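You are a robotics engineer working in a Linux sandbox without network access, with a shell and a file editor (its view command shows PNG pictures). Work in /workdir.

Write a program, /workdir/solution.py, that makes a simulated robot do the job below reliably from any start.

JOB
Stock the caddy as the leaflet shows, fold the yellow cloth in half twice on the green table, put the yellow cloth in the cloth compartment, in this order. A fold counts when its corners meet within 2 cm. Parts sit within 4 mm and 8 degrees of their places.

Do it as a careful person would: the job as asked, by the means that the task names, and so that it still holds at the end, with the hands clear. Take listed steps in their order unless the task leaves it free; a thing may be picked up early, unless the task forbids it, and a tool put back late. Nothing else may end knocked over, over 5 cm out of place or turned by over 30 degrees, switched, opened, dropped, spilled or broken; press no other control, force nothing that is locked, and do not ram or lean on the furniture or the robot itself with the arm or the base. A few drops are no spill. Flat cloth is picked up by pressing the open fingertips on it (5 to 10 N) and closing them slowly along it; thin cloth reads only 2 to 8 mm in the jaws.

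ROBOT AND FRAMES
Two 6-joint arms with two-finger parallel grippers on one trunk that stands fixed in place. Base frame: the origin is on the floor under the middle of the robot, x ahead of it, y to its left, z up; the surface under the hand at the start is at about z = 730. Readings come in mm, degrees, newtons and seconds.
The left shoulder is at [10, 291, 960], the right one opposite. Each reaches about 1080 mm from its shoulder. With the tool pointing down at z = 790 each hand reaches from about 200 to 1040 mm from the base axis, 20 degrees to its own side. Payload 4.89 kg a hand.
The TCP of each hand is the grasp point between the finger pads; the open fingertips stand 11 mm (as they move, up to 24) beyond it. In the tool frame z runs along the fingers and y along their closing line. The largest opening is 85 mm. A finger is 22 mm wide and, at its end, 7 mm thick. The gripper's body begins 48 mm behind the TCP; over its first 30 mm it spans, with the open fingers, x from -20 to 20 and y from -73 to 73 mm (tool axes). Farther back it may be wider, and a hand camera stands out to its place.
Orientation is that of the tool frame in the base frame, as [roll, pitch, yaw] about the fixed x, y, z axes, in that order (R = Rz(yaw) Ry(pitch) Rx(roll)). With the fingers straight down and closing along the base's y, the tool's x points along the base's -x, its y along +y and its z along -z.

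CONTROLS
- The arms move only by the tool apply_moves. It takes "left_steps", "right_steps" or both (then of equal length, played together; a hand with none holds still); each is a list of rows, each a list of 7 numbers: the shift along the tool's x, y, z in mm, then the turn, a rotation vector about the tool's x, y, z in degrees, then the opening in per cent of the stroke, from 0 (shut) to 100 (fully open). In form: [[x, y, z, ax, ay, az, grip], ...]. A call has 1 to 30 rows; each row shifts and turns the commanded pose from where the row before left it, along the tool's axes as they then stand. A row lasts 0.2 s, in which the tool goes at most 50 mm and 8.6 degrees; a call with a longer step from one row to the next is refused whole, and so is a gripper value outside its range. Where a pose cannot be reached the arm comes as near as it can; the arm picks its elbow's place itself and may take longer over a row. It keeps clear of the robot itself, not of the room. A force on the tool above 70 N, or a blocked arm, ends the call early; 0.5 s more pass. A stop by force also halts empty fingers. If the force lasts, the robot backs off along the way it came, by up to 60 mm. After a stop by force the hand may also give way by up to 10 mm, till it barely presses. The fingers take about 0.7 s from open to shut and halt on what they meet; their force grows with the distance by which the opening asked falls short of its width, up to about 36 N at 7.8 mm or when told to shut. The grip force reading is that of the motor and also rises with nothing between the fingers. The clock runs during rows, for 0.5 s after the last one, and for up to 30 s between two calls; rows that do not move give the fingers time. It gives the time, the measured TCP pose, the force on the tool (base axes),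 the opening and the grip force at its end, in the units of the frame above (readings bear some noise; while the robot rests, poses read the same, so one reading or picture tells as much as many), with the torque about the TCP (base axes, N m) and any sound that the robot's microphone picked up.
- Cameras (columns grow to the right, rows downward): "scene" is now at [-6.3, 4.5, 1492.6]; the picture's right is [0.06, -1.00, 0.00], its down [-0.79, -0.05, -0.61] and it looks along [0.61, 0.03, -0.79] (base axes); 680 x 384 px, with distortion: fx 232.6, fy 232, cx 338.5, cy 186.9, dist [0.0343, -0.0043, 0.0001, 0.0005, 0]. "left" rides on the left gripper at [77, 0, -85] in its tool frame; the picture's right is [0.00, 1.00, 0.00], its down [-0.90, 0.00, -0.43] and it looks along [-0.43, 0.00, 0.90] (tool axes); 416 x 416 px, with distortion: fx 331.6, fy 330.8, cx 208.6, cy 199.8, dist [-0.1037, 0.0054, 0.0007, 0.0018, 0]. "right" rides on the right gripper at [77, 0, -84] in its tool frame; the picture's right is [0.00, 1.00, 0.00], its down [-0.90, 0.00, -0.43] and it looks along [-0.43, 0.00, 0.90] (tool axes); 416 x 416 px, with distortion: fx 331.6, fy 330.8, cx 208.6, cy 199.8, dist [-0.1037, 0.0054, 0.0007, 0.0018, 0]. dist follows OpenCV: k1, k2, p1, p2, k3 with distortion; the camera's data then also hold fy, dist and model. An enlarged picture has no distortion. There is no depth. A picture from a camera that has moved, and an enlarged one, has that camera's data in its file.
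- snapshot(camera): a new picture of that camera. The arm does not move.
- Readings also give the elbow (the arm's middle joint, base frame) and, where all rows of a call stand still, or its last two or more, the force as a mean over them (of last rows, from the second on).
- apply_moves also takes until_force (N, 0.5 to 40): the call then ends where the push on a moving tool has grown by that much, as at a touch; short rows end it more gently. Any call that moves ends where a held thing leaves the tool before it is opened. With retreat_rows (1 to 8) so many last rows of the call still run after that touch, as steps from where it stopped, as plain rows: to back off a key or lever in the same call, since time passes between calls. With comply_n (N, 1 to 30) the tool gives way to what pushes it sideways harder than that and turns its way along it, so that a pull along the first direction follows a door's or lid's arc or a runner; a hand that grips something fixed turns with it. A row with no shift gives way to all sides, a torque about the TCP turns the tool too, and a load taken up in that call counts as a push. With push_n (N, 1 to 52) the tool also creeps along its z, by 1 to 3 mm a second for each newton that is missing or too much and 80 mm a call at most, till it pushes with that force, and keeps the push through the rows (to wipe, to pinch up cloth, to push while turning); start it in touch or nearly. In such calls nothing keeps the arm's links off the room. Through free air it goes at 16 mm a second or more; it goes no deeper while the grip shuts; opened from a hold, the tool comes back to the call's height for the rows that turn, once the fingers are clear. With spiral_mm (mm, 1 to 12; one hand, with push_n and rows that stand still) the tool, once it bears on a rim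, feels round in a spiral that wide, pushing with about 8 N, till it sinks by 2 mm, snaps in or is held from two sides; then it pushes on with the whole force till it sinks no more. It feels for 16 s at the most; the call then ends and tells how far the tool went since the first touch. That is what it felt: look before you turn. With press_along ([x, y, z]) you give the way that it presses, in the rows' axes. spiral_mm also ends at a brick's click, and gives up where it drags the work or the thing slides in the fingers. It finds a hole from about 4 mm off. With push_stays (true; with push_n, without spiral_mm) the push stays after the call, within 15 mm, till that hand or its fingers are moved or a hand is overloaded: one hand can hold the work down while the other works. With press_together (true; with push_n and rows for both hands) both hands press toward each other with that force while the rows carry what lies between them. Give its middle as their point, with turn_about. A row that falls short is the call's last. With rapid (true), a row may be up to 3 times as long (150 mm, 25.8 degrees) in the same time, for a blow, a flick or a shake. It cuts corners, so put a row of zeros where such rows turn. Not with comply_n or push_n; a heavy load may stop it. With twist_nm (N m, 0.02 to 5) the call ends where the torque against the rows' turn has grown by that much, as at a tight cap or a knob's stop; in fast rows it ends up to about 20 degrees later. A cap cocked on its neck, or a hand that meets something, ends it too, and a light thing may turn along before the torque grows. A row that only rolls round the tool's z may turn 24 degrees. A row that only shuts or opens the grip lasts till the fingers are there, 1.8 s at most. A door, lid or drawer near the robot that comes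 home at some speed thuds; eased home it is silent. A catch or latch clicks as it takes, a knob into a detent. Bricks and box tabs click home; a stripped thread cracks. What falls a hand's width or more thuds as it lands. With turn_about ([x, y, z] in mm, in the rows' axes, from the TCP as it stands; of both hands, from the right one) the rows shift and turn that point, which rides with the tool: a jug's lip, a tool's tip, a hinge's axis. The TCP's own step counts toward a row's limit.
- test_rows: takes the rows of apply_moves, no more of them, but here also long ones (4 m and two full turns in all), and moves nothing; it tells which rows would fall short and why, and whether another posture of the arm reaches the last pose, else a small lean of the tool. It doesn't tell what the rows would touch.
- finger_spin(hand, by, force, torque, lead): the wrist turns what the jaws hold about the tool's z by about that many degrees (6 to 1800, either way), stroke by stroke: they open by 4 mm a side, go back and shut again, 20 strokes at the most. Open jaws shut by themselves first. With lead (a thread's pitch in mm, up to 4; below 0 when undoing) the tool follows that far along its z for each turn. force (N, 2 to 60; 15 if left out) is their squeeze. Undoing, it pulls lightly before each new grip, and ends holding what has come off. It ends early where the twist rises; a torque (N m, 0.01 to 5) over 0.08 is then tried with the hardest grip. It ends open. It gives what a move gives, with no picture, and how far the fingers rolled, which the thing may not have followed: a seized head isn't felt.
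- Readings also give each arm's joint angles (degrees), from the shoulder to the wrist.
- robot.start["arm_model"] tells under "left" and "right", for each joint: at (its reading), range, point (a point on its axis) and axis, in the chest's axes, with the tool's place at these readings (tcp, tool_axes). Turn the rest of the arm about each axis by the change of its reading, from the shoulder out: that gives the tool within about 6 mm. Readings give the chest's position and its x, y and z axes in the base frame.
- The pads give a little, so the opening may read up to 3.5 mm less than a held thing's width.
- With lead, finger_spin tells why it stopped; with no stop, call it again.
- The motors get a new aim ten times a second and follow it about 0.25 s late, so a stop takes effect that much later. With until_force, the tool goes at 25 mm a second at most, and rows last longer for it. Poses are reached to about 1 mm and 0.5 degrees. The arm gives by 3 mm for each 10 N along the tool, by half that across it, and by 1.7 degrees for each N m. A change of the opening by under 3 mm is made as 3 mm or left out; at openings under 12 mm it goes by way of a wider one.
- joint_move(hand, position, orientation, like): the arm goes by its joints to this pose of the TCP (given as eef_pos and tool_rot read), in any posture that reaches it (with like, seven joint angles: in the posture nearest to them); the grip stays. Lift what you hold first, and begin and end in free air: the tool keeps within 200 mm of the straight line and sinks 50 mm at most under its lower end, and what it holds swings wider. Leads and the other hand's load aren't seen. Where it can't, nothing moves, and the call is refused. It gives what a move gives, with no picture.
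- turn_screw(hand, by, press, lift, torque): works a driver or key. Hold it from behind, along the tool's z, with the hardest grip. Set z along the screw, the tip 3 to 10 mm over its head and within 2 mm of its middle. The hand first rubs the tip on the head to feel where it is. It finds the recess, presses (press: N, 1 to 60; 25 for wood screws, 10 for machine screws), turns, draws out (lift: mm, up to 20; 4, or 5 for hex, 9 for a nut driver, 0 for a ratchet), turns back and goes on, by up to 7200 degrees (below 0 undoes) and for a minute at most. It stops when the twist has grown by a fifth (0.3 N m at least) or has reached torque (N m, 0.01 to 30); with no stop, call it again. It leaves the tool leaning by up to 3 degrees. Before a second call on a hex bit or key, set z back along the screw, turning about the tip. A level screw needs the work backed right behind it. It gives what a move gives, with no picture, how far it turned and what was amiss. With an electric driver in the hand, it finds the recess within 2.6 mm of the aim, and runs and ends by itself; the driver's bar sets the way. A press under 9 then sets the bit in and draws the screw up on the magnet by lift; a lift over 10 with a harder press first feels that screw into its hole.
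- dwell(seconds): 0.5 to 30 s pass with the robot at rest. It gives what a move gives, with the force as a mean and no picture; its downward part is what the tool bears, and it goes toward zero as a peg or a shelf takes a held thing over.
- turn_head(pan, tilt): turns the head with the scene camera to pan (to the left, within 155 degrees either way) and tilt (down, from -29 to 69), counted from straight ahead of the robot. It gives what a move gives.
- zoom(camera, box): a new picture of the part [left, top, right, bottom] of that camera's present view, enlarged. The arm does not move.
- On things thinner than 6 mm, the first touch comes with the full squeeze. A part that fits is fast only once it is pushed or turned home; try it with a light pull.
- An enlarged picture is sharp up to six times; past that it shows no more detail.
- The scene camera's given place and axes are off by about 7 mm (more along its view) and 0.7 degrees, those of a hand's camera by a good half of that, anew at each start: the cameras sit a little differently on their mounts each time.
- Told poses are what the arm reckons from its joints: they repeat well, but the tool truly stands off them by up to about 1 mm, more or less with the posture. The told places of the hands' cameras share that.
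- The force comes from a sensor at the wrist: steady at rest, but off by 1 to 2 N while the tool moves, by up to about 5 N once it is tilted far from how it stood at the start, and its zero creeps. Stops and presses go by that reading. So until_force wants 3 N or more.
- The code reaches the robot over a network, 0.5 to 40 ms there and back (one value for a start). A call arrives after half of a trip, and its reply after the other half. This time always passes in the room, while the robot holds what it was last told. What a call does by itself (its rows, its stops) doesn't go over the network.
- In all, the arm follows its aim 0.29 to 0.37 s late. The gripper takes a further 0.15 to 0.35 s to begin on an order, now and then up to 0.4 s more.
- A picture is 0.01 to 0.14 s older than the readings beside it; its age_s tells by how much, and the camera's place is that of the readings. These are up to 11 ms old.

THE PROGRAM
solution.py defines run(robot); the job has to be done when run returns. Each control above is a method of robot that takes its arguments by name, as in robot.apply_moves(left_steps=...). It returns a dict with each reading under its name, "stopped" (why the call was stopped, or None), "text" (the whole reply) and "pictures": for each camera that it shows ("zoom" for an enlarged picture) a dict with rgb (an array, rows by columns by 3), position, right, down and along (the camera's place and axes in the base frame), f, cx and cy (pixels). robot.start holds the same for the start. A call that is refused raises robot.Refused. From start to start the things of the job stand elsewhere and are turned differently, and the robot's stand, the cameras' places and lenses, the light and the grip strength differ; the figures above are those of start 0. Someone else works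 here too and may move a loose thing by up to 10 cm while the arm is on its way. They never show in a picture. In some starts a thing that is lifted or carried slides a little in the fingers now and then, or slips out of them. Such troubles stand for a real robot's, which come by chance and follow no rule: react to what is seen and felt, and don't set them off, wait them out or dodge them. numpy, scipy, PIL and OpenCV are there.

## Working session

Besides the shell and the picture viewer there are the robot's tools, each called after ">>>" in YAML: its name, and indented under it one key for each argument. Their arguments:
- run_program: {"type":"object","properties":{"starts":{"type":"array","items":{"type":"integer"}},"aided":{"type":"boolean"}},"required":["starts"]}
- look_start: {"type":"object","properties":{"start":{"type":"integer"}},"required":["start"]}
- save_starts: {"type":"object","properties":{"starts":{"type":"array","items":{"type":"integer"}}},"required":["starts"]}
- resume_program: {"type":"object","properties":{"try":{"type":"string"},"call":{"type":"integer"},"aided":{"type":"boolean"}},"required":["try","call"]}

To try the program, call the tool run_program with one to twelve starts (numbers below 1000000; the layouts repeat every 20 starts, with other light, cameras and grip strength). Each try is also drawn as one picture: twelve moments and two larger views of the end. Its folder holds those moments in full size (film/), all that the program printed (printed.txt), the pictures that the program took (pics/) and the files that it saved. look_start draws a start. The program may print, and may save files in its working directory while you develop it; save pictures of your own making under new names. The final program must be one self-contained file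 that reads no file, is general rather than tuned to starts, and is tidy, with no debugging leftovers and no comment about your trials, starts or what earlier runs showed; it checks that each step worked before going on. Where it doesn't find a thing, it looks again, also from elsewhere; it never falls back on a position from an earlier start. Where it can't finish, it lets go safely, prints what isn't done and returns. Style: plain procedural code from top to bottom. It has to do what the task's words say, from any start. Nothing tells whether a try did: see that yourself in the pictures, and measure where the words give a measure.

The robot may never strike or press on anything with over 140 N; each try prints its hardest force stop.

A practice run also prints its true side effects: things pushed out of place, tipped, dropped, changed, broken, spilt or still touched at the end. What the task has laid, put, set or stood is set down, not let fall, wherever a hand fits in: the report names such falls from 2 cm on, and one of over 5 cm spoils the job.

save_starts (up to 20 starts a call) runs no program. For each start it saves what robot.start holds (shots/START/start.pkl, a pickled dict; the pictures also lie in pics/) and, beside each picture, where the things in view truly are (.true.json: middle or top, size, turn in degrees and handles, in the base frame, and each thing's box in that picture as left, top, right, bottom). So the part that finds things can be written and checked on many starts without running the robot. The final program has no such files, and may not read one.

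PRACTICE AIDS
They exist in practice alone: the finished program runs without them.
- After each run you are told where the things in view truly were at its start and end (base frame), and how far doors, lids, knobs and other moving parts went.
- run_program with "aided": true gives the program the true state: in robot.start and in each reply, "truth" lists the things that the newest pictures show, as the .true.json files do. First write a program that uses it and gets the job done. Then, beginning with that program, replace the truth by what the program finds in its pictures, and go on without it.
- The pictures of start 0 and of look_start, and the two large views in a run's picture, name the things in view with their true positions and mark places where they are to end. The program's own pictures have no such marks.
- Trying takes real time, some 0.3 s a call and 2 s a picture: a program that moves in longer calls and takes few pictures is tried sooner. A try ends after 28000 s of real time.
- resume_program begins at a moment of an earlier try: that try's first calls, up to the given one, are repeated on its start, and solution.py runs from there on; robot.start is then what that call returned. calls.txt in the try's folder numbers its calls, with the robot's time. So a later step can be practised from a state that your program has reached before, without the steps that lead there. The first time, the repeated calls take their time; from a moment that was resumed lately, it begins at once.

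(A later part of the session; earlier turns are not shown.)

```bash
cd /workdir; ls; wc -l src/*; cat src/f_cloth.py
```

```text
__pycache__
build.sh
cl.sh
dev
hang.sh
mont.py
pick.py
pics
runs
seq.py
seq2.py
shots
show.sh
show2.sh
solution.py
src
start0
sum.sh
  121 src/a_head.py
  213 src/b_move.py
   74 src/c_see.py
  266 src/d_find.py
  370 src/e_parts.py
  521 src/f_cloth.py
   14 src/z_run.py
 1579 total


# ---------------------------------------------------------------- seeing the cloth
# A cloth as seen is its outline and the points within it, both in x and y.

def cloth_in(pic, around, half, step, z):
    """The largest yellow patch over the green table within a square, taken to lie at this height."""
    near, right, left = S['table']
    points = flat(around, TABLE + z) + grid(half, step).reshape(int(2 * half / step) + 1, -1, 3)
    pixels = project(pic, points)
    tint = sample(pic['rgb'][..., 0].astype(np.float32) - pic['rgb'][..., 2], pixels)
    mask = ((sample(coloured(pic, 'yellow'), pixels) > 0.5) & (tint > 0.45 * cv2.dilate(tint, np.ones((7, 7)))) &
            (points[..., 0] > near - 60) & (points[..., 1] > right) & (points[..., 1] < left)).astype(np.uint8)
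    contour = max(cv2.findContours(mask, cv2.RETR_EXTERNAL, cv2.CHAIN_APPROX_NONE)[0], key=cv2.contourArea, default=None)
    if contour is None or cv2.contourArea(contour) * step ** 2 < 5000:
        return None
    filled = cv2.fillPoly(np.zeros_like(mask), [contour], 1)
    return points[contour[:, 0, 1], contour[:, 0, 0], :2], points[filled > 0][:, :2]


def cloth_from_head():
    for hand in HANDS:
        park(hand)
    for pan, tilt in ((10, 52), (35, 48), (-20, 48)):
        call('turn_head', pan=pan, tilt=tilt)
        cloth = cloth_in(head_picture(), (S['table'][0] + 300, np.mean(S['table'][1:])), 600, 4, 10)
        if cloth:
            return cloth[1].mean(0)
    raise RuntimeError("the yellow cloth wasn't found")


def look_down(point, distance):
    """The left hand's picture from above a point, with the right arm out of the way."""
    poses = [view(flat(point, TABLE), down(0, lean), distance) for lean in range(-12, 40, 6)]
    pose = next((pose for pose in poses if reachable('left', *pose)), poses[-1])
    raised = {hand: (lifted(hand, 190), S['aim'][hand][1]) for hand in HANDS}
    goals = {'left': pose, 'right': (np.array([min(point[0], 600), point[1] - 330, TABLE + 260]), down())}
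    ways = {hand: route(hand, raised[hand], goals[hand]) for hand in HANDS}
    if not move({hand: [raised[hand], ways[hand][0], (*goals[hand], 85)] for hand in HANDS}, wait=1):
        go('right', *goals['right'])
        go('left', *pose, 85, wait=1)
    return snapshot('left')


def look_at_cloth(around=None, z=2):
    """The whole cloth as seen from above."""
    for attempt in range(6):
        around = cloth_from_head() if around is None else around
        pic = look_down(around, 490 + 30 * attempt)
        cloth = cloth_in(pic, around, 330, 1, z)
        if cloth:
            u, v = project(pic, np.insert(cloth[0], 2, TABLE + z, axis=1)).T
            clear_of_fingers = (v < 252) | (abs(u - pic['cx']) < 108)
            if clear_of_fingers.all() and min(u.min(), v.min()) > 5 and max(u.max(), v.max()) < 410:
                return cloth
        around = cloth and (cloth[0].min(0) + cloth[0].max(0)) / 2
    raise RuntimeError("the yellow cloth wasn't seen whole")


def openness(cloth):
    return len(cloth[1]) / CLOTH ** 2


def wedge(cloth, point, reach):
    """The direction in which the cloth lies from a point of its outline, and the angle that it fills there."""
    offsets = cloth[1][abs(cloth[1][:, 0] - point[0]) < reach] - point
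    offsets = offsets[np.hypot(*offsets.T) < reach]
    return unit(offsets.mean(0)), 360 * len(offsets) / (np.pi * reach ** 2)


def bluntness(cloth, point):
    """How much blunter than a cloth's corner the outline is at a point."""
    return (max(0, wedge(cloth, point, 16)[1] - 106) + max(0, wedge(cloth, point, 40)[1] - 100)) / 20


def square_corner(cloth, tip, along):
    """Whether a tip is a flat corner with one of its edges in this direction."""
    inward, angle = wedge(cloth, tip, 45)
    return 78 < angle < 108 and 0.55 < inward @ along < 0.83


def tips(cloth):
    """The points where the outline juts out."""
    outline, found = cloth[0], []
    bends = cv2.approxPolyDP(outline.astype(np.float32)[:, None], 4, True)[:, 0].astype(float)
    for point in sorted(bends, key=lambda point: wedge(cloth, point, 40)[1]):
        inward, angle = wedge(cloth, point, 40)
        if angle < 155 and all(norm(point - other) > 22 for other in found):
            close = outline[np.hypot(*(outline - point).T) < 14]
            found.append(close[np.argmin(close @ inward)])
    return found


def corners_of(cloth, turned=0):
    """Where the sides of a four-sided cloth meet that lies turned by about this much: near right, far right,
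    far left and near left."""
    angle = turned + wrap(cv2.minAreaRect(cloth[0].astype(np.float32))[2] - turned, 90)
    ends, lines = [cloth[0][np.argmax(cloth[0] @ way(angle + a))] for a in (-135, -45, 45, 135)], []
    for a, b in zip(ends, ends[1:] + ends[:1]):
        length = max(norm(b - a), 1)
        share, off = ((cloth[0] - a) @ way(heading(b - a) + square) / length for square in (0, 90))
        side = (abs(share - 0.5) < 0.4) & (abs(off) < 0.2)
        slope, start = np.polyfit(share[side], off[side], 1) if side.sum() > 20 else (0, 0)
        normal = way(heading(b - a) + 90 + np.degrees(slope))
        lines.append([*normal, normal @ (a + start * length * normal)])
    return np.array([np.linalg.lstsq(pair[:, :2], pair[:, 2], rcond=None)[0] for pair in np.stack([np.roll(lines, 1, 0), lines], 1)])


def sides_of(corners):
    """The lengths of the right, the far, the left and the near side."""
    return np.hypot(*(corners - np.roll(corners, -1, 0)).T)


def missing(cloth, corners):
    """By how much the outline falls short of each corner."""
    return np.array([((corner - cloth[0]) @ unit(corner - corners.mean(0))).min() for corner in corners])


def four_sided(cloth):
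    corners = corners_of(cloth)
    return openness(cloth) > 0.68 and 185 < sides_of(corners).min() and sides_of(corners).max() < 300


# ---------------------------------------------------------------- handling the cloth

def work_area():
    """The middle of the free place beside the caddy."""
    wall = in_caddy(grid(1, 2) * [*CADDY_HALF, 0])[:, 1].max()
    return np.array([S['table'][0] + 170, wall + 200])


def fingertips_at(spot, z, R, opening=0):
    """The hand's pose that brings the lowest edge of the fingertips to a height over a spot of the table."""
    edge = -11 * np.sign(R[2, 0]) * min(1, abs(R[2, 0]) / 0.1)
    return flat(spot, TABLE + z) - R @ [edge, 0, finger_length(opening)], R


def stretched_to(hand, spot, z, R):
    """The same for shut fingers, which lean away from the shoulder as far as the arm's reach needs."""
    for angle in range(0, 46, 3):
        A = tipped(spot - shoulder(hand)[:2], angle) @ R
        p = flat(spot, TABLE + z) - A[:, 2] * finger_length(0)
        if stretch_and_roll(hand, p, A)[0] < 798:
            break
    return p, A


def fingertips(hand):
    p, R = S['aim'][hand]
    return p + R[:, 2] * finger_length(0)


def leans_for(hand, spot, yaw, opening):
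    """The leans with which a hand can press both fingertips on a spot, the least first."""
    points, leans = hand_points(opening), []
    for lean in (0, 12, -12, 22, -22, 32, -32):
        poses = [fingertips_at(spot, z, down(yaw, lean), opening) for z in (0, 60)]
        if all(reachable(hand, *pose) for pose in poses) and clearance(poses[0][0] + points @ poses[0][1].T) > 10:
            leans.append(lean)
    return leans


def press(spots, newtons, floor=0):
    """Set each hand's fingertips on its spot, on a floor of this height, with about this force."""
    free = {hand: force(hand)[2] for hand in spots}
    depths = {hand: newtons / 3.3 - 1.3 - floor for hand in spots}
    for hand in spots:
        S['aim'][hand] = (measured(hand)[0], S['aim'][hand][1])
    for attempt in range(5):
        move({hand: [fingertips_at(spot, -depths[hand], S['aim'][hand][1], width(hand))] for hand, spot in spots.items()},
             step=10, wait=1)
        lack = {hand: newtons - force(hand)[2] + free[hand] for hand in spots}
        if max(map(abs, lack.values())) < 2:
            break
        depths = {hand: depths[hand] + lack[hand] / 3.3 for hand in spots}


def slide_fingers(shifts, first, last, rise, pace=6):
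    """Open or shut the fingers along the table while each hand moves by its shift, then raise the hands.
    They ease off where they are nearly shut."""
    openings = [*np.linspace(first, max(last, 12), int(abs(last - first) / pace) + 1)[1:], last, last, last]
    ways = {}
    for hand, shift in shifts.items():
        p, R = S['aim'][hand]
        ways[hand] = [(p + flat(shift) * (opening - first) / (last - first) + UP * np.interp(opening, (12, 24), (2, 0)) -
                       0.85 * (finger_length(opening) - finger_length(first)) * R[:, 2], R, opening) for opening in openings]
        ways[hand].append((ways[hand][-1][0] + UP * rise,))
    move(ways)


def approach(hand, spot, R, opening):
    """The stations that bring the fingertips just over a spot."""
    above = stretched_to(hand, spot, 140, R)
    return [route(hand, S['aim'][hand], above)[0], (*above, opening)] + [fingertips_at(spot, z, R, opening) for z in (60, 20)]


def pinch(grips, opening, newtons=6, pace=6, floor=0):
    """Pinch up the cloth, shifting the hands while the fingers shut. Tells whether every hand holds cloth."""
    if not move({hand: approach(hand, *grip[:2], opening) for hand, grip in grips.items()}, wait=1):
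        return False
    press({hand: grip[0] for hand, grip in grips.items()}, newtons, floor)
    slide_fingers({hand: grip[2] for hand, grip in grips.items()}, opening, 0, 8, pace)
    return all(width(hand) > 0.9 for hand in grips)


def let_go(hands):
    """Open the hands and raise them. If they are in the air, they first lower the cloth onto the free table."""
    held = np.mean([fingertips(hand) for hand in hands], 0)
    if held[2] > TABLE + 40:
        shift = flat(work_area()) - flat(held)
        move({hand: [(lifted(hand, 190),), (lifted(hand, 190) + shift,),
                     (shifted(hand, shift + UP * (TABLE + 25 - fingertips(hand)[2])),)] for hand in hands})
    move({hand: [(None, None, 42), (None,), (None,), (None,), (lifted(hand, 90),)] for hand in hands})


def line_held():
    """The line between both hands' fingertips: each hand's rotation against it, its span, middle and heading."""
    left, right = (fingertips(hand)[:2] for hand in HANDS)
    angle = 90 + wrap(heading(left - right) - 90)
    return {hand: spin(-angle) @ S['aim'][hand][1] for hand in HANDS}, norm(left - right), (left + right) / 2, angle


def holding_at(holds, span, centre, z, angle=90, tilt=np.eye(3)):
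    """The poses of both hands that bring the held line's middle to a place and height, at this heading."""
    return {hand: stretched_to(hand, centre + SIDE[hand] * span / 2 * way(angle), z, tilt @ spin(angle) @ R)
            for hand, R in holds.items()}


def carry_cloth(stations, **options):
    """Take the hands through the stations. Tells whether they got there and still hold the cloth."""
    done = move({hand: [station[hand] for station in stations] for hand in stations[0]}, **options)
    return done and all(width(hand) > 0.9 for hand in stations[0])


def unpinch(spots, ahead):
    """Let two ridges go and draw them flat: the fingers press on both sides of each and slide ahead as they open."""
    move({hand: [(shifted(hand, UP * 3), None, S['wipe']), (None,), (None,)] for hand in spots})
    press(spots, 6)
    slide_fingers({hand: 38 * ahead for hand in spots}, S['wipe'], S['wipe'] + 40, 90, 8)


# ---------------------------------------------------------------- spreading the cloth

def drag_out(cloth, used):
    """Hang the cloth from a tip and lay it down along the table, which brings out its corners.
    Gives the place where that tip comes to lie."""
    centre, start, end = cloth[1].mean(0), work_area() + [30, 380], work_area() + [30, -100]

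    def merit(tip):
        return norm(tip - centre) / 40 - bluntness(cloth, tip) - 3 * any(norm(tip - spot) < 60 for spot in used)

    choices = [(tip, wedge(cloth, tip, 30)[0]) for tip in sorted(tips(cloth), key=merit, reverse=True)]
    for tip, inward in choices + [(centre, way(0)), (centre, way(90))]:
        spot = tip + 22 * inward
        for twist in (0, 45):
            flips = sorted((0, -180), key=lambda flip: abs(wrap(heading(inward) + twist + flip) - 90 - twist - flip))
            options = [(flip, lean) for flip in flips for lean in leans_for('left', spot, heading(inward) + twist + flip, 38)]
            if not options:
                continue
            flip, lean = options[0]
            yaw, R = heading(inward) + twist + flip, down(90 + twist + flip)
            if pinch({'left': (spot, down(yaw, lean), (0, 0))}, 38, pace=40):
                raised = stretched_to('left', spot, 200, down(yaw))
                drag = ((start - [0, 100], 345), (end + [0, 55], 30), (end, 10))
                if move({'left': [raised] + route('left', raised, stretched_to('left', start, 390, R))}, wait=1):
                    move({'left': [stretched_to('left', place, z, R) for place, z in drag]}, step=35)
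                let_go(['left'])
                return [end - [0, 20]]
            let_go(['left'])
    raise RuntimeError("the yellow cloth couldn't be picked up")


def lay_ends(direction):
    """Where the held edge begins and ends its way, toward the far side (1) or toward the robot (-1)."""
    near, y = S['table'][0], work_area()[1] + 10
    far = min(near + 370, shoulder('right')[0] + np.sqrt(1040 ** 2 - (y - 120 - shoulder('right')[1]) ** 2))
    return [np.array([x, y]) for x in ((near - 30, min(near + 295, far - 70)) if direction > 0 else (far, near + 70))]


def tip_grips(hand, spot, yaws, angle, direction):
    """The ways in which a hand can pinch a spot at about these yaws and follow the held line from its heading
    to the end of its way: the effort, the rotation and the arm's line, the easiest first."""
    goal, grips = lay_ends(direction)[1] + [0, SIDE[hand] * 125], []
    for yaw in (facing + flip for facing in yaws for flip in (0, 180)):
        final = yaw + 90 - angle
        poses = [stretched_to(hand, place, z, down(a)) for place, z, a in ((spot, 100, yaw), (goal, 100, final), (goal, 8, final))]
        rolls = [stretch_and_roll(hand, *pose)[1] for pose in poses]
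        if max(map(abs, rolls)) < 150 and np.ptp(rolls) < 150 and clearance(poses[2][0] + hand_points(44) @ poses[2][1].T) > 10:
            for lean in leans_for(hand, spot, yaw, 44):
                effort = abs(lean) / 40 + abs(wrap(yaw - yaws[0], 180)) / 40 + 0.2 * (way(final)[1] > 0)
                grips.append((effort, down(yaw, lean), arm_line(hand, *fingertips_at(spot, 0, down(yaw, lean)))))
    return sorted(grips, key=lambda grip: grip[0])


def upright(holds):
    return {hand: down(heading(R[:, 1]) - 90) for hand, R in holds.items()}


def hanging_up(holds, span, centre, angle, direction):
    """The stations that lift the held line and bring it square to the start of its way."""
    start = lay_ends(direction)[0]
    return [holding_at(A, span - 3, centre + share * (start - centre), z, angle + share * (90 - angle))
            for share, z, A in ((0, 110, holds), (0.5, 230, holds), (1, 275, upright(holds)))]


def plan_edge(cloth, ends, insets):
    """How both hands can pinch an edge near its ends, the left one first: the effort, the grips and the direction
    of laying. Given an inset, a ridge is drawn up that far from the end; else the tip is squeezed from its sides."""
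    along = unit(ends[0] - ends[1])
    angle = 90 + wrap(heading(along) - 90)
    if abs(angle - 90) > 110:
        return None
    direction = -1 if (cloth[1].mean(0) - ends[0]) @ way(angle - 90) > 0 else 1
    spots, shifts, options = [], [], []
    for hand, end, inset in zip(HANDS, ends, insets):
        other = -SIDE[hand] * along
        if inset:
            spot, shift, yaws = end + inset * other + 34 * direction * way(angle + 90), 0 * other, [angle]
        else:
            inward = wedge(cloth, end, 45)[0]
            spot, shift, yaws = end + 26 * inward, 10 * other, heading(inward) + np.array([0, 25, -25])
        spots.append(spot)
        shifts.append(shift)
        options.append(tip_grips(hand, spot, yaws, angle, direction))
    pairs = [(a, b) for a in options[0] for b in options[1] if lines_apart(a[2], b[2])]
    for pair in sorted(pairs, key=lambda pair: pair[0][0] + pair[1][0])[:12]:
        grips = {hand: (spot, grip[1], shift) for hand, spot, grip, shift in zip(HANDS, spots, pair, shifts)}
        holds = {hand: spin(-angle) @ grip[1] for hand, grip in grips.items()}
        lift = hanging_up(holds, norm(spots[0] - spots[1]) - 20, np.mean(spots, 0), angle, direction)
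        if ways_apart({hand: approach(hand, *grips[hand][:2], 42) + [station[hand] for station in lift] for hand in HANDS}):
            return pair[0][0] + pair[1][0] + abs(angle - 90) / 200, grips, direction
    return None


def sides_to_hold(cloth, used):
    """The sides of a nearly open cloth, each with its drawbacks, its ends and how far from these to pinch it."""
    corners = corners_of(cloth)
    cuts = missing(cloth, corners)
    held = np.array([any(norm(corner - spot) < 85 for spot in used) for corner in corners])
    for pair in ([i, (i + step) % 4] for i in range(4) for step in (1, -1)):
        short = max(0, 264 - norm(corners[pair[0]] - corners[pair[1]]))
        yield short / 15 + np.maximum(0, cuts[pair] - 5).sum() / 20 + 1.2 * held[pair].sum(), corners[pair], np.clip(2 * cuts[pair] + 10, S['inset'], 50)


def tips_to_hold(cloth, used):
    """The same for the pairs of tips that may be neighbouring corners. They are never the two that were held last."""
    points = tips(cloth)
    blunt = [bluntness(cloth, point) for point in points]
    held = [int(np.argmin([norm(point - spot) for point in points])) for spot in used if points]
    for i, j in ((i, j) for i, a in enumerate(points) for j, b in enumerate(points) if 180 < norm(a - b) < 335):
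        length, along = norm(points[i] - points[j]), unit(points[j] - points[i])
        across = (cloth[0] - points[i]) @ way(heading(along) + 90)
        overhang = -(across * np.sign(across.mean())).min()
        cost = blunt[i] + blunt[j] + max(0, 266 - length) / 20 + max(0, length - 280) / 25 + max(0, overhang - 10) / 12
        if len(held) != 1:
            cost += (0, 0.6, np.inf)[sum(any(norm(points[k] - spot) < 70 for spot in used) for k in (i, j))]
        elif held[0] in (i, j):
            cost += 2 * (length > max(290, np.hypot(*(cloth[0] - points[held[0]]).T).max() - 10)) - blunt[held[0]]
        else:
            cost += 3
        yield cost, (points[i], points[j]), [S['inset'] * square_corner(cloth, points[k], toward) for k, toward in ((i, along), (j, -along))]


def best_edge(cloth, used):
    """The grips and the direction with which the cloth is best hung up and laid down anew, or None."""
    best = (8 if len(used) == 1 or openness(cloth) > 0.48 else 3, None)
    edges = sides_to_hold(cloth, used) if four_sided(cloth) else tips_to_hold(cloth, used)
    for cost, ends, insets in sorted(edges, key=lambda edge: edge[0]):
        plan = cost < best[0] and plan_edge(cloth, ends, insets)
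        if plan and cost + plan[0] < best[0]:
            best = (cost + plan[0], plan[1:])
    return best[1]


def pinch_tips(grips, direction):
    """Pinch up two tips. A hand that slides off a stiff corner tries again across the edge between them."""
    if not pinch(grips, 42, 7, 8) and max(map(width, HANDS)) > 20:
        return False
    angle = line_held()[3]
    for hand, other in (HANDS, HANDS[::-1]):
        spot, arm = grips[hand][0], arm_line(other, *S['aim'][other])
        options = tip_grips(hand, spot, [angle], angle, direction) if width(hand) <= 0.9 else []
        options = [R for _, R, line in options if lines_apart(line, arm) and R[:, 1] @ grips[hand][1][:, 1] > -0.1]
        if options:
            go(hand, lifted(hand, 50), opening=44)
            pinch({hand: (spot + 14 * direction * way(angle + 90), options[0], (0, 0))}, 44, 7, 8)
    return all(0.9 < width(hand) < 20 for hand in HANDS)


def setting_down(hand, spot, R):
    """The rotation nearest to this one with which a hand can press both fingertips on a spot."""
    yaw = heading(R[:, 1]) - 90
    leans = leans_for(hand, spot, yaw, 44)
    return down(yaw, leans[0]) if leans else stretched_to(hand, spot, 0, R)[1]


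def stretch_edge(grips, direction):
    """Hang the cloth from an edge, draw that taut and lay the cloth down. Gives the places where it was held."""
    start, end = lay_ends(direction)
    ahead, places = np.array([direction, 0.0]), [grips[hand][0] for hand in HANDS]
    if pinch_tips(grips, direction):
        holds, span, centre, angle = line_held()
        if carry_cloth(hanging_up(holds, span, centre, angle, direction), wait=1):
            move({hand: [(shifted(hand, [0, SIDE[hand] * max(8, 155 - span / 2), 0]),)] for hand in HANDS}, step=4, until_force=3)
            holds, span = upright(holds), line_held()[1] - 5
            spots = {hand: end + [0, SIDE[hand] * span / 2] for hand in HANDS}
            turned = {hand: setting_down(hand, spots[hand], spin(90) @ holds[hand]) for hand in HANDS}
            laying = [holding_at(holds, span, start + x * ahead, z) for x, z in ((20, 242), (100, 208), (175, 150))]
            laying += [{hand: fingertips_at(spots[hand] + x * ahead, z, turned[hand]) for hand in HANDS}
                       for x, z in ((-30, 40), (0, 24), (-15, 4))]
            if carry_cloth(laying, step=30):
                unpinch({hand: spot - 15 * ahead for hand, spot in spots.items()}, ahead)
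                return [spot + 30 * ahead for spot in spots.values()]
        places = [fingertips(hand)[:2] for hand in HANDS]
    let_go(HANDS)
    return places


def skew(corners):
    """How far the far edge is shifted to the left of the near one, measured against the right and the left side."""
    return (norm(corners[2] - corners[0]) - norm(corners[3] - corners[1])) / np.sqrt(2)


def square_up(corners):
    """Draw a skewed cloth square: press on the ends of its short diagonal and slide the hands apart."""
    ends = corners[[3, 1] if skew(corners) > 0 else [2, 0]]
    along = unit(ends[0] - ends[1])
    spots = {hand: end - SIDE[hand] * 48 * along for hand, end in zip(HANDS, ends)}
    turned = {hand: setting_down(hand, spot, down(heading(spot - shoulder(hand)[:2]))) for hand, spot in spots.items()}
    if move({hand: approach(hand, spots[hand], turned[hand], 32) for hand in HANDS}, wait=1):
        press(spots, 5)
        move({hand: [(shifted(hand, SIDE[hand] * flat(along) * (4 + abs(skew(corners)) * 0.6)),)] for hand in HANDS}, step=3)
    move({hand: [(lifted(hand, 90),)] for hand in HANDS})


def lies_flat(cloth, allowance):
    corners = corners_of(cloth)
    return four_sided(cloth) and missing(cloth, corners).max() < 8 and sides_of(corners).min() > 263 - allowance


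def spread(cloth):
    """Work the cloth until it lies flat and square, and give its corners."""
    used, best, idle = [], 0, 0
    for attempt in range(30):
        best, idle = max(best, openness(cloth)), 0 if openness(cloth) > best + 0.04 else idle + 1
        plan = idle < 3 + 3 * (best > 0.75) and best_edge(cloth, used)
        if plan:
            used = stretch_edge(*plan)
        else:
            used, best = drag_out(cloth, used), 0
        cloth = look_at_cloth(work_area())
        allowance = 2 * max(0, attempt - 4)
        for _ in range(2):
            if lies_flat(cloth, allowance + 8) and abs(skew(corners_of(cloth))) > 5:
                square_up(corners_of(cloth))
                cloth = look_at_cloth(work_area())
        if lies_flat(cloth, allowance):
            return corners_of(cloth)
    raise RuntimeError("the yellow cloth didn't come to lie flat")


# ---------------------------------------------------------------- folding the cloth and putting it away

def facing(hand, spots, angle, close):
    """The rotation with which a hand holds a ridge of this heading at its own end of it, at each of these spots.
    Where the hands are close together, the right one leans aside, with its camera outward."""
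    aside = close and hand == 'right'
    for lean in range(28 if aside else 0, 41, 6):
        R = down(angle, lean) if aside else down(angle - 180, lean * SIDE[hand])
        if all(reachable(hand, *fingertips_at(spot, 0, R)) for spot in spots):
            break
    return R


def laying_down(length, sweep):
    """The way of a held crease, as distances from its end, heights and leans. It sweeps the hems back along the
    table and then keeps the cloth, which hangs by this length, taut while it comes down."""
    arc = [(length * (1 - np.sin(angle)) + drag, length * np.cos(angle), lean)
           for angle, drag, lean in zip(np.radians([28, 48, 70]), (22, 17, 9), (0, 0, 21))]
    return [(length + sweep + 12, length + 20, 0), (length + sweep, length - 6, 0), *arc, (0, 12, 35)]


def fold(corners, opening, end, final, sweep):
    """Lift the cloth by its middle line and lay it down doubled, with the crease toward the robot.
    end and final are where the crease is to lie and its heading."""
    line = corners[:2].mean(0), corners[2:].mean(0)
    along, close = unit(line[1] - line[0]), norm(line[1] - line[0]) < 200
    spots = {'left': line[1] - (26 if close else 16) * along, 'right': line[0] + (8 if close else 16) * along}
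    if not pinch({hand: (spot, facing(hand, [spot], heading(along), close), (0, 0)) for hand, spot in spots.items()}, opening, 9):
        return let_go(HANDS)
    holds, span, centre, angle = line_held()
    length, ahead = CLOTH / 2 - opening / 2 + 5, way(final + 90)
    for k, path in enumerate(_paths(length, sweep)):
        stations = [holding_at(holds if close else upright(holds), span - 3, end - back * ahead, z, final, tipped(-ahead, lean))
                    for back, z, lean in path]
        first = holding_at(holds, span - 3, centre, 150, angle) if k == 0 else holding_at(holds if close else upright(holds), span - 3, end - 60 * ahead, 110, final)
        if not (carry_cloth([first, stations[0]], step=30, wait=2) and carry_cloth(stations[1:], step=S['pace'], wait=1)):
            return let_go(HANDS)
    off = flat(ahead) * (opening / 2 + 14)
    move({hand: [(shifted(hand, UP * 4), None, 16), (None,), (None,), (shifted(hand, off + UP * 24),),
                 (shifted(hand, off + UP * 120),)] for hand in HANDS}, step=20)


def shift_folded(quarter, end, final, path):
    """Take the folded cloth by its crease, with one finger of each hand on the table, and lay it down along a path."""
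    corners = corners_of(quarter)
    along = unit(corners[3] - corners[0])
    inward, ahead = way(heading(along) - 90), way(final + 90)
    opening = S['plow']
    spots = {'left': corners[3] - 26 * along + (opening / 2 - 6) * inward, 'right': corners[0] + 8 * along + (opening / 2 - 6) * inward}
    ends = {hand: end + SIDE[hand] * 50 * way(final) for hand in HANDS}
    grips = {hand: (spot, facing(hand, [spot, ends[hand]], heading(along), True), opening / 2 * inward) for hand, spot in spots.items()}
    if not pinch(grips, opening, 9, floor=3):
        return let_go(HANDS)
    holds, span, centre, angle = line_held()
    stations = [holding_at(holds, span - 3, end - back * ahead, z, final, tipped(-ahead, lean)) for back, z, lean in path]
    lift = [holding_at(holds, span - 3, centre + 30 * inward, 70, angle), holding_at(holds, span - 3, centre + 80 * inward, 165, angle),
            holding_at(holds, span - 3, end - path[0][0] * ahead, 165, final)]
    if not (carry_cloth(lift + stations[:1], step=30, wait=2) and carry_cloth(stations[1:], step=S['pace'], wait=1)):
        return let_go(HANDS)
    move({hand: [(shifted(hand, UP * 4), None, 22), (None,), (None,), (lifted(hand, 150),)] for hand in HANDS}, step=20)
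```

```bash
cd /workdir; cat dev/r_flat.py; cat dev/chooks.py; cat dev/hooks.py; cat dev/tr.py; cat build.sh
```

```text
_lac=look_at_cloth
def _capped(*a):
    if S['reply']['time']>430 and not S.get('flat'): raise RuntimeError('dev cap')
    return _lac(*a)
look_at_cloth=_capped
_lf=lies_flat
def lies_flat(c,a): return _lf(c,a) or (S['reply']['time']>340 and four_sided(c) and sides_of(corners_of(c)).min()>245)
_call2=call
def call(control,**kw):
    r=_call2(control,**kw); f=_sys._getframe(2).f_code.co_name
    if control=='apply_moves' and f not in('press','look_down','go') and _corners() is not None:
        log('TRACE',_N[0],r['time'],f,*[measured(h)[0]+measured(h)[1][:,2]*24 for h in HANDS],*_corners(),*[width(h) for h in HANDS])
    return r
_pe=pinch_tips
def pinch_tips(g,d): log('NOTE edge',d,['ridge' if norm(x[2])<1 else 'tip' for x in g.values()]); return _pe(g,d)
_sq=square_up
def square_up(C): log('NOTE square',skew(C),_gaps()); _sq(C); log('NOTE squared',_gaps())
def _paths(h,sweep):
    L=h-6; old=[(s*(L+47),z,l) for s,z,l in [(0.9,L+26,0),(0.72,L-14,0),(0.22,38,21),(0,12,35)]]
    return [laying_down(h,sweep),old,laying_down(h,sweep)]
def run(robot):
    begin(robot); survey(); _stocked(); v=int(robot.start['left_eef_pos'][0]*10)%12
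    S['wipe']=(18,24)[v%2]; S['pace']=(18,36)[v//2%2]; S['inset']=(18,28)[v//6]; S['plow']=44; log('NOTE variant',v,'wipe',S['wipe'],'pace',S['pace'],'inset',S['inset'])
    W=work_area()
    try: C=spread(look_at_cloth())
    except RuntimeError as e: log('NOTE',e); return
    S['flat']=True; log('FLAT',S['reply']['time'],_gaps(),skew(C))
    fold(C,44,W+[-72,0],132,22); strip=look_at_cloth(W,4); log('FOLD1',S['reply']['time'],_gaps())
    fold(corners_of(strip,-48),68,W+[-110,-8],90,60); quarter=look_at_cloth(W,8); log('FOLD2',S['reply']['time'],_gaps(),_rel())
    for k in (3,4):
        S['plow']=(32,44)[(k+v)%2]; h=133-S['plow']+32
        shift_folded(quarter,W+[-120,-17],90,[(b,z,-l*.5) for b,z,l in laying_down(h,60)]); quarter=look_at_cloth(W,8); log('FOLD%d'%k,S['plow'],S['reply']['time'],_gaps(),_rel())
        if S['reply']['time']>440: break
    S['plow']=(44,32)[v//3%2]; h=133-S['plow']+32; rim=v%3>0
    path=[(160,h+30,0),(160,h+8,0),(110,h+4,0),(66,h-28,0),(30,52,-12),(0,14,-20)] if rim else [(120,h+26,0),(116,h+2,0),(62,h-8,0),(28,h-38,0),(6,46,-12),(0,14,-20)]
    shift_folded(quarter,in_caddy([19,-9,0])[:2],S['caddy'][2]+90,path); look_at_cloth(in_caddy(COMPARTMENT)[:2],14)
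    log('STOW',rim,S['plow'],S['reply']['time'],_gaps(),_rel(),_corners().mean(0)-in_caddy(COMPARTMENT))

# ======== cloth hooks
_ci=cloth_in; _K=[0]; _TAG=['']
def _corners():
    t=_T.get('yellow cloth'); return np.array(t['own_corners']) if t else None
def _gaps():
    O=_corners(); return [int(round(norm(O[i]-O[j]))) for i,j in((0,1),(1,2),(2,3),(3,0),(0,2),(1,3))] if O is not None else None
def cloth_in(pic,around,half,step,z):
    c=_ci(pic,around,half,step,z)
    if step==1 and c:
        _K[0]+=1; m=c[1].mean(0).round(); pts=flat(m,TABLE+z)+grid(230,1).reshape(461,461,3)[::-1,::-1]
        u=project(pic,pts).astype(np.float32); im=np.ascontiguousarray(cv2.remap(pic['rgb'],u[...,0],u[...,1],cv2.INTER_LINEAR)[...,::-1])
        px=lambda q:(int(230-(q[1]-m[1])),int(230-(q[0]-m[0])))
        for q in tips(c): cv2.circle(im,px(q),3,(0,0,255),1)
        O=_corners()
        for i,q in enumerate(O if O is not None else []): cv2.putText(im,str(i),(px(q)[0]-4,px(q)[1]+4),0,0.5,(255,0,0),1)
        who=_sys._getframe(3).f_code.co_name[:7]
        cv2.imwrite(f'top{_K[0]:02d}_{who}.png',im)
        C=corners_of(c,-48 if abs(openness(c)-.5)<.06 and S.get('flat') else 0)
        log('LOOK',_K[0],who,'t',S['reply']['time'],'open',openness(c),'sides',sides_of(C),'miss',missing(c,C),'gaps',_gaps())
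        _PICS.append((who,c[0].astype(np.float32),O,S['table'],S['caddy'],_N[0])); _pk.dump(_PICS,open('looks.pkl','wb'))
    return c
_pinch=pinch
def pinch(grips,*a,**k):
    r=_pinch(grips,*a,**k); log('PINCH',_sys._getframe(1).f_code.co_name,r,*[(h[0],g[0],width(h),round(S['reply'][h+'_grasp_force'])) for h,g in grips.items()]); return r
def _stocked():
    for n in PARTS: S['parts'][n]=holder_pose(n); S['stocked'].append(n)
def _rel(): 
    O=_corners(); return (O-O.mean(0)).round().astype(int).tolist()

# ======== development hooks
import sys as _sys, pickle as _pk, time as _tm
_T={}; _PICS=[]
def _f(v):
    if isinstance(v,(tuple,list)): return '('+' '.join(_f(x) for x in v)+')'
    if isinstance(v,np.ndarray):
        if v.shape==(3,3): return 'R'+_f(Rotation.from_matrix(v).as_euler('xyz',degrees=True))
        return '['+' '.join(_f(x) for x in v)+']' if v.size<13 else f'<{v.shape}>'
    if isinstance(v,(float,np.floating)): return f'{v:.2f}' if abs(v)<1.5 else f'{v:.1f}'
    if isinstance(v,dict): return '{}'
    return str(v)
def log(*a): open('log.txt','a').write(' '.join(_f(v) for v in a)+'\n')
_call=call; _N=[0]
def call(control,**kw):
    r=_call(control,**kw); _N[0]+=1
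    f=_sys._getframe(1); st=[]
    while f and len(st)<3:
        if f.f_code.co_name not in('move','go','w','<lambda>','call'): st.append(f'{f.f_code.co_name}:{f.f_lineno}')
        f=f.f_back
    hs=[h for h in HANDS if h+'_steps' in kw]
    log(f'#{_N[0]}',r.get('time'),control[:4],st[0],*[(h[0],np.array(r[h+'_eef_pos']),'F',np.array(r[h+'_ft_force']),'w',r[h+'_width'],'gf',round(r[h+'_grasp_force'])) for h in hs],*(['STOP',r['stopped'][15:80]] if r.get('stopped') else []))
    ex=[l for l in r.get('text','').split('\n') if l.strip() and not l.startswith(('left','right','chest','head','time','truth','scene','zoom'))]
    ex=[l for l in ex if not l.startswith('stopped')]
    if ex and control=='apply_moves': log('     TEXT',' | '.join(ex)[:200])
    for t in r.get('truth') or []:
        n=t['name'].replace('orange ',''); o=_T.get(n)
        if 'centre' in t and n!='yellow cloth' and 'shirt' not in n and o and (norm(np.subtract(o['centre'],t['centre']))>1.5 or abs(o.get('tilt',0)-t.get('tilt',0))>1): log('     TRUTH',n,np.array(t['centre']),'tilt',t.get('tilt'),'yaw',t.get('yaw'),'was',np.array(o['centre']))
        _T[n]=t
    return r
def _wrap(n,show=lambda a,r:r):
    g=globals()[n]
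    def w(*a,**k):
        r=g(*a,**k); log('   ',n,*[x for x in a if isinstance(x,str)],'->',show(a,r)); return r
    globals()[n]=w
def _err(a,r):
    t=_T.get(a[1]); return (r[1],'err',middle(a[1],r[0])-t['centre']) if t else r
def _held(a,r):
    t=_T.get(a[1]); _PICS.append(({k:v for k,v in a[0].items() if k in('rgb','position','right','down','along','f','fy','cx','cy','dist')},a[1],a[2],measured('right'),S['caddy'],t)); _pk.dump(_PICS,open('held.pkl','wb'))
    return (r[1],'d',r[0][0]-a[2][0],r[0][1]-a[2][1],'err',middle(a[1],held_pose(r[0]))-t['centre'] if t else 0)
for _n in('fit_mount','fit_caddy','upside_down','seated','parts_from_hand','table_bounds','find_leaflet'): _wrap(_n)
_wrap('fit_resting',_err); _wrap('plan_grasp',lambda a,r:(r[0],round(heading(r[1][1][:,1])-90),r[2])); _wrap('likeness',lambda a,r:r) if 0 else 0

_lk=likeness
def likeness(pic,name,pose,shifts):
    r=_lk(pic,name,pose,shifts)
    if len(shifts)==1: log('    likeness',name,r)
    return r
import sys,re,numpy as np
def way(a): return np.array([np.cos(np.radians(a)),np.sin(np.radians(a))])
run=sys.argv[1]; tag=sys.argv[2]
for s in sys.argv[3:]:
    L=open(f'runs/{run}_start{s}/log.txt').read().split('\n'); print('==',s)
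    ends=[i for i,l in enumerate(L) if l.startswith(tag)][:1]
    for e in ends:
        b=max(i for i in range(e) if L[i].startswith(('FLAT','FOLD')))
        ax=None
        for l in L[b:e]:
            if not l.startswith('TRACE'): continue
            V=[np.array(list(map(float,x.split()))) for x in re.findall(r'\[([^\]]*)\]',l)]; w=l.split()
            a=V[0]-V[1]; u=a[:2]/np.linalg.norm(a[:2]); f=np.array([u[1],-u[0]]); m=(V[0]+V[1])/2
            print(w[1],w[3][:6].ljust(6),'span %3d z %3d |'%(np.linalg.norm(a[:2]),m[2]-730),*['(%4d %4d %3d)'%((c-m)[:2]@f,(c-m)[:2]@u,c[2]-730) for c in V[2:]],w[-2],w[-1])
#!/bin/bash
# build.sh [extra dev files]
cd /workdir; cat src/[a-z]_*.py "$@" > solution.py; python3 -m py_compile solution.py && python3 -m pyflakes solution.py 2>/dev/null; wc -l solution.py
```

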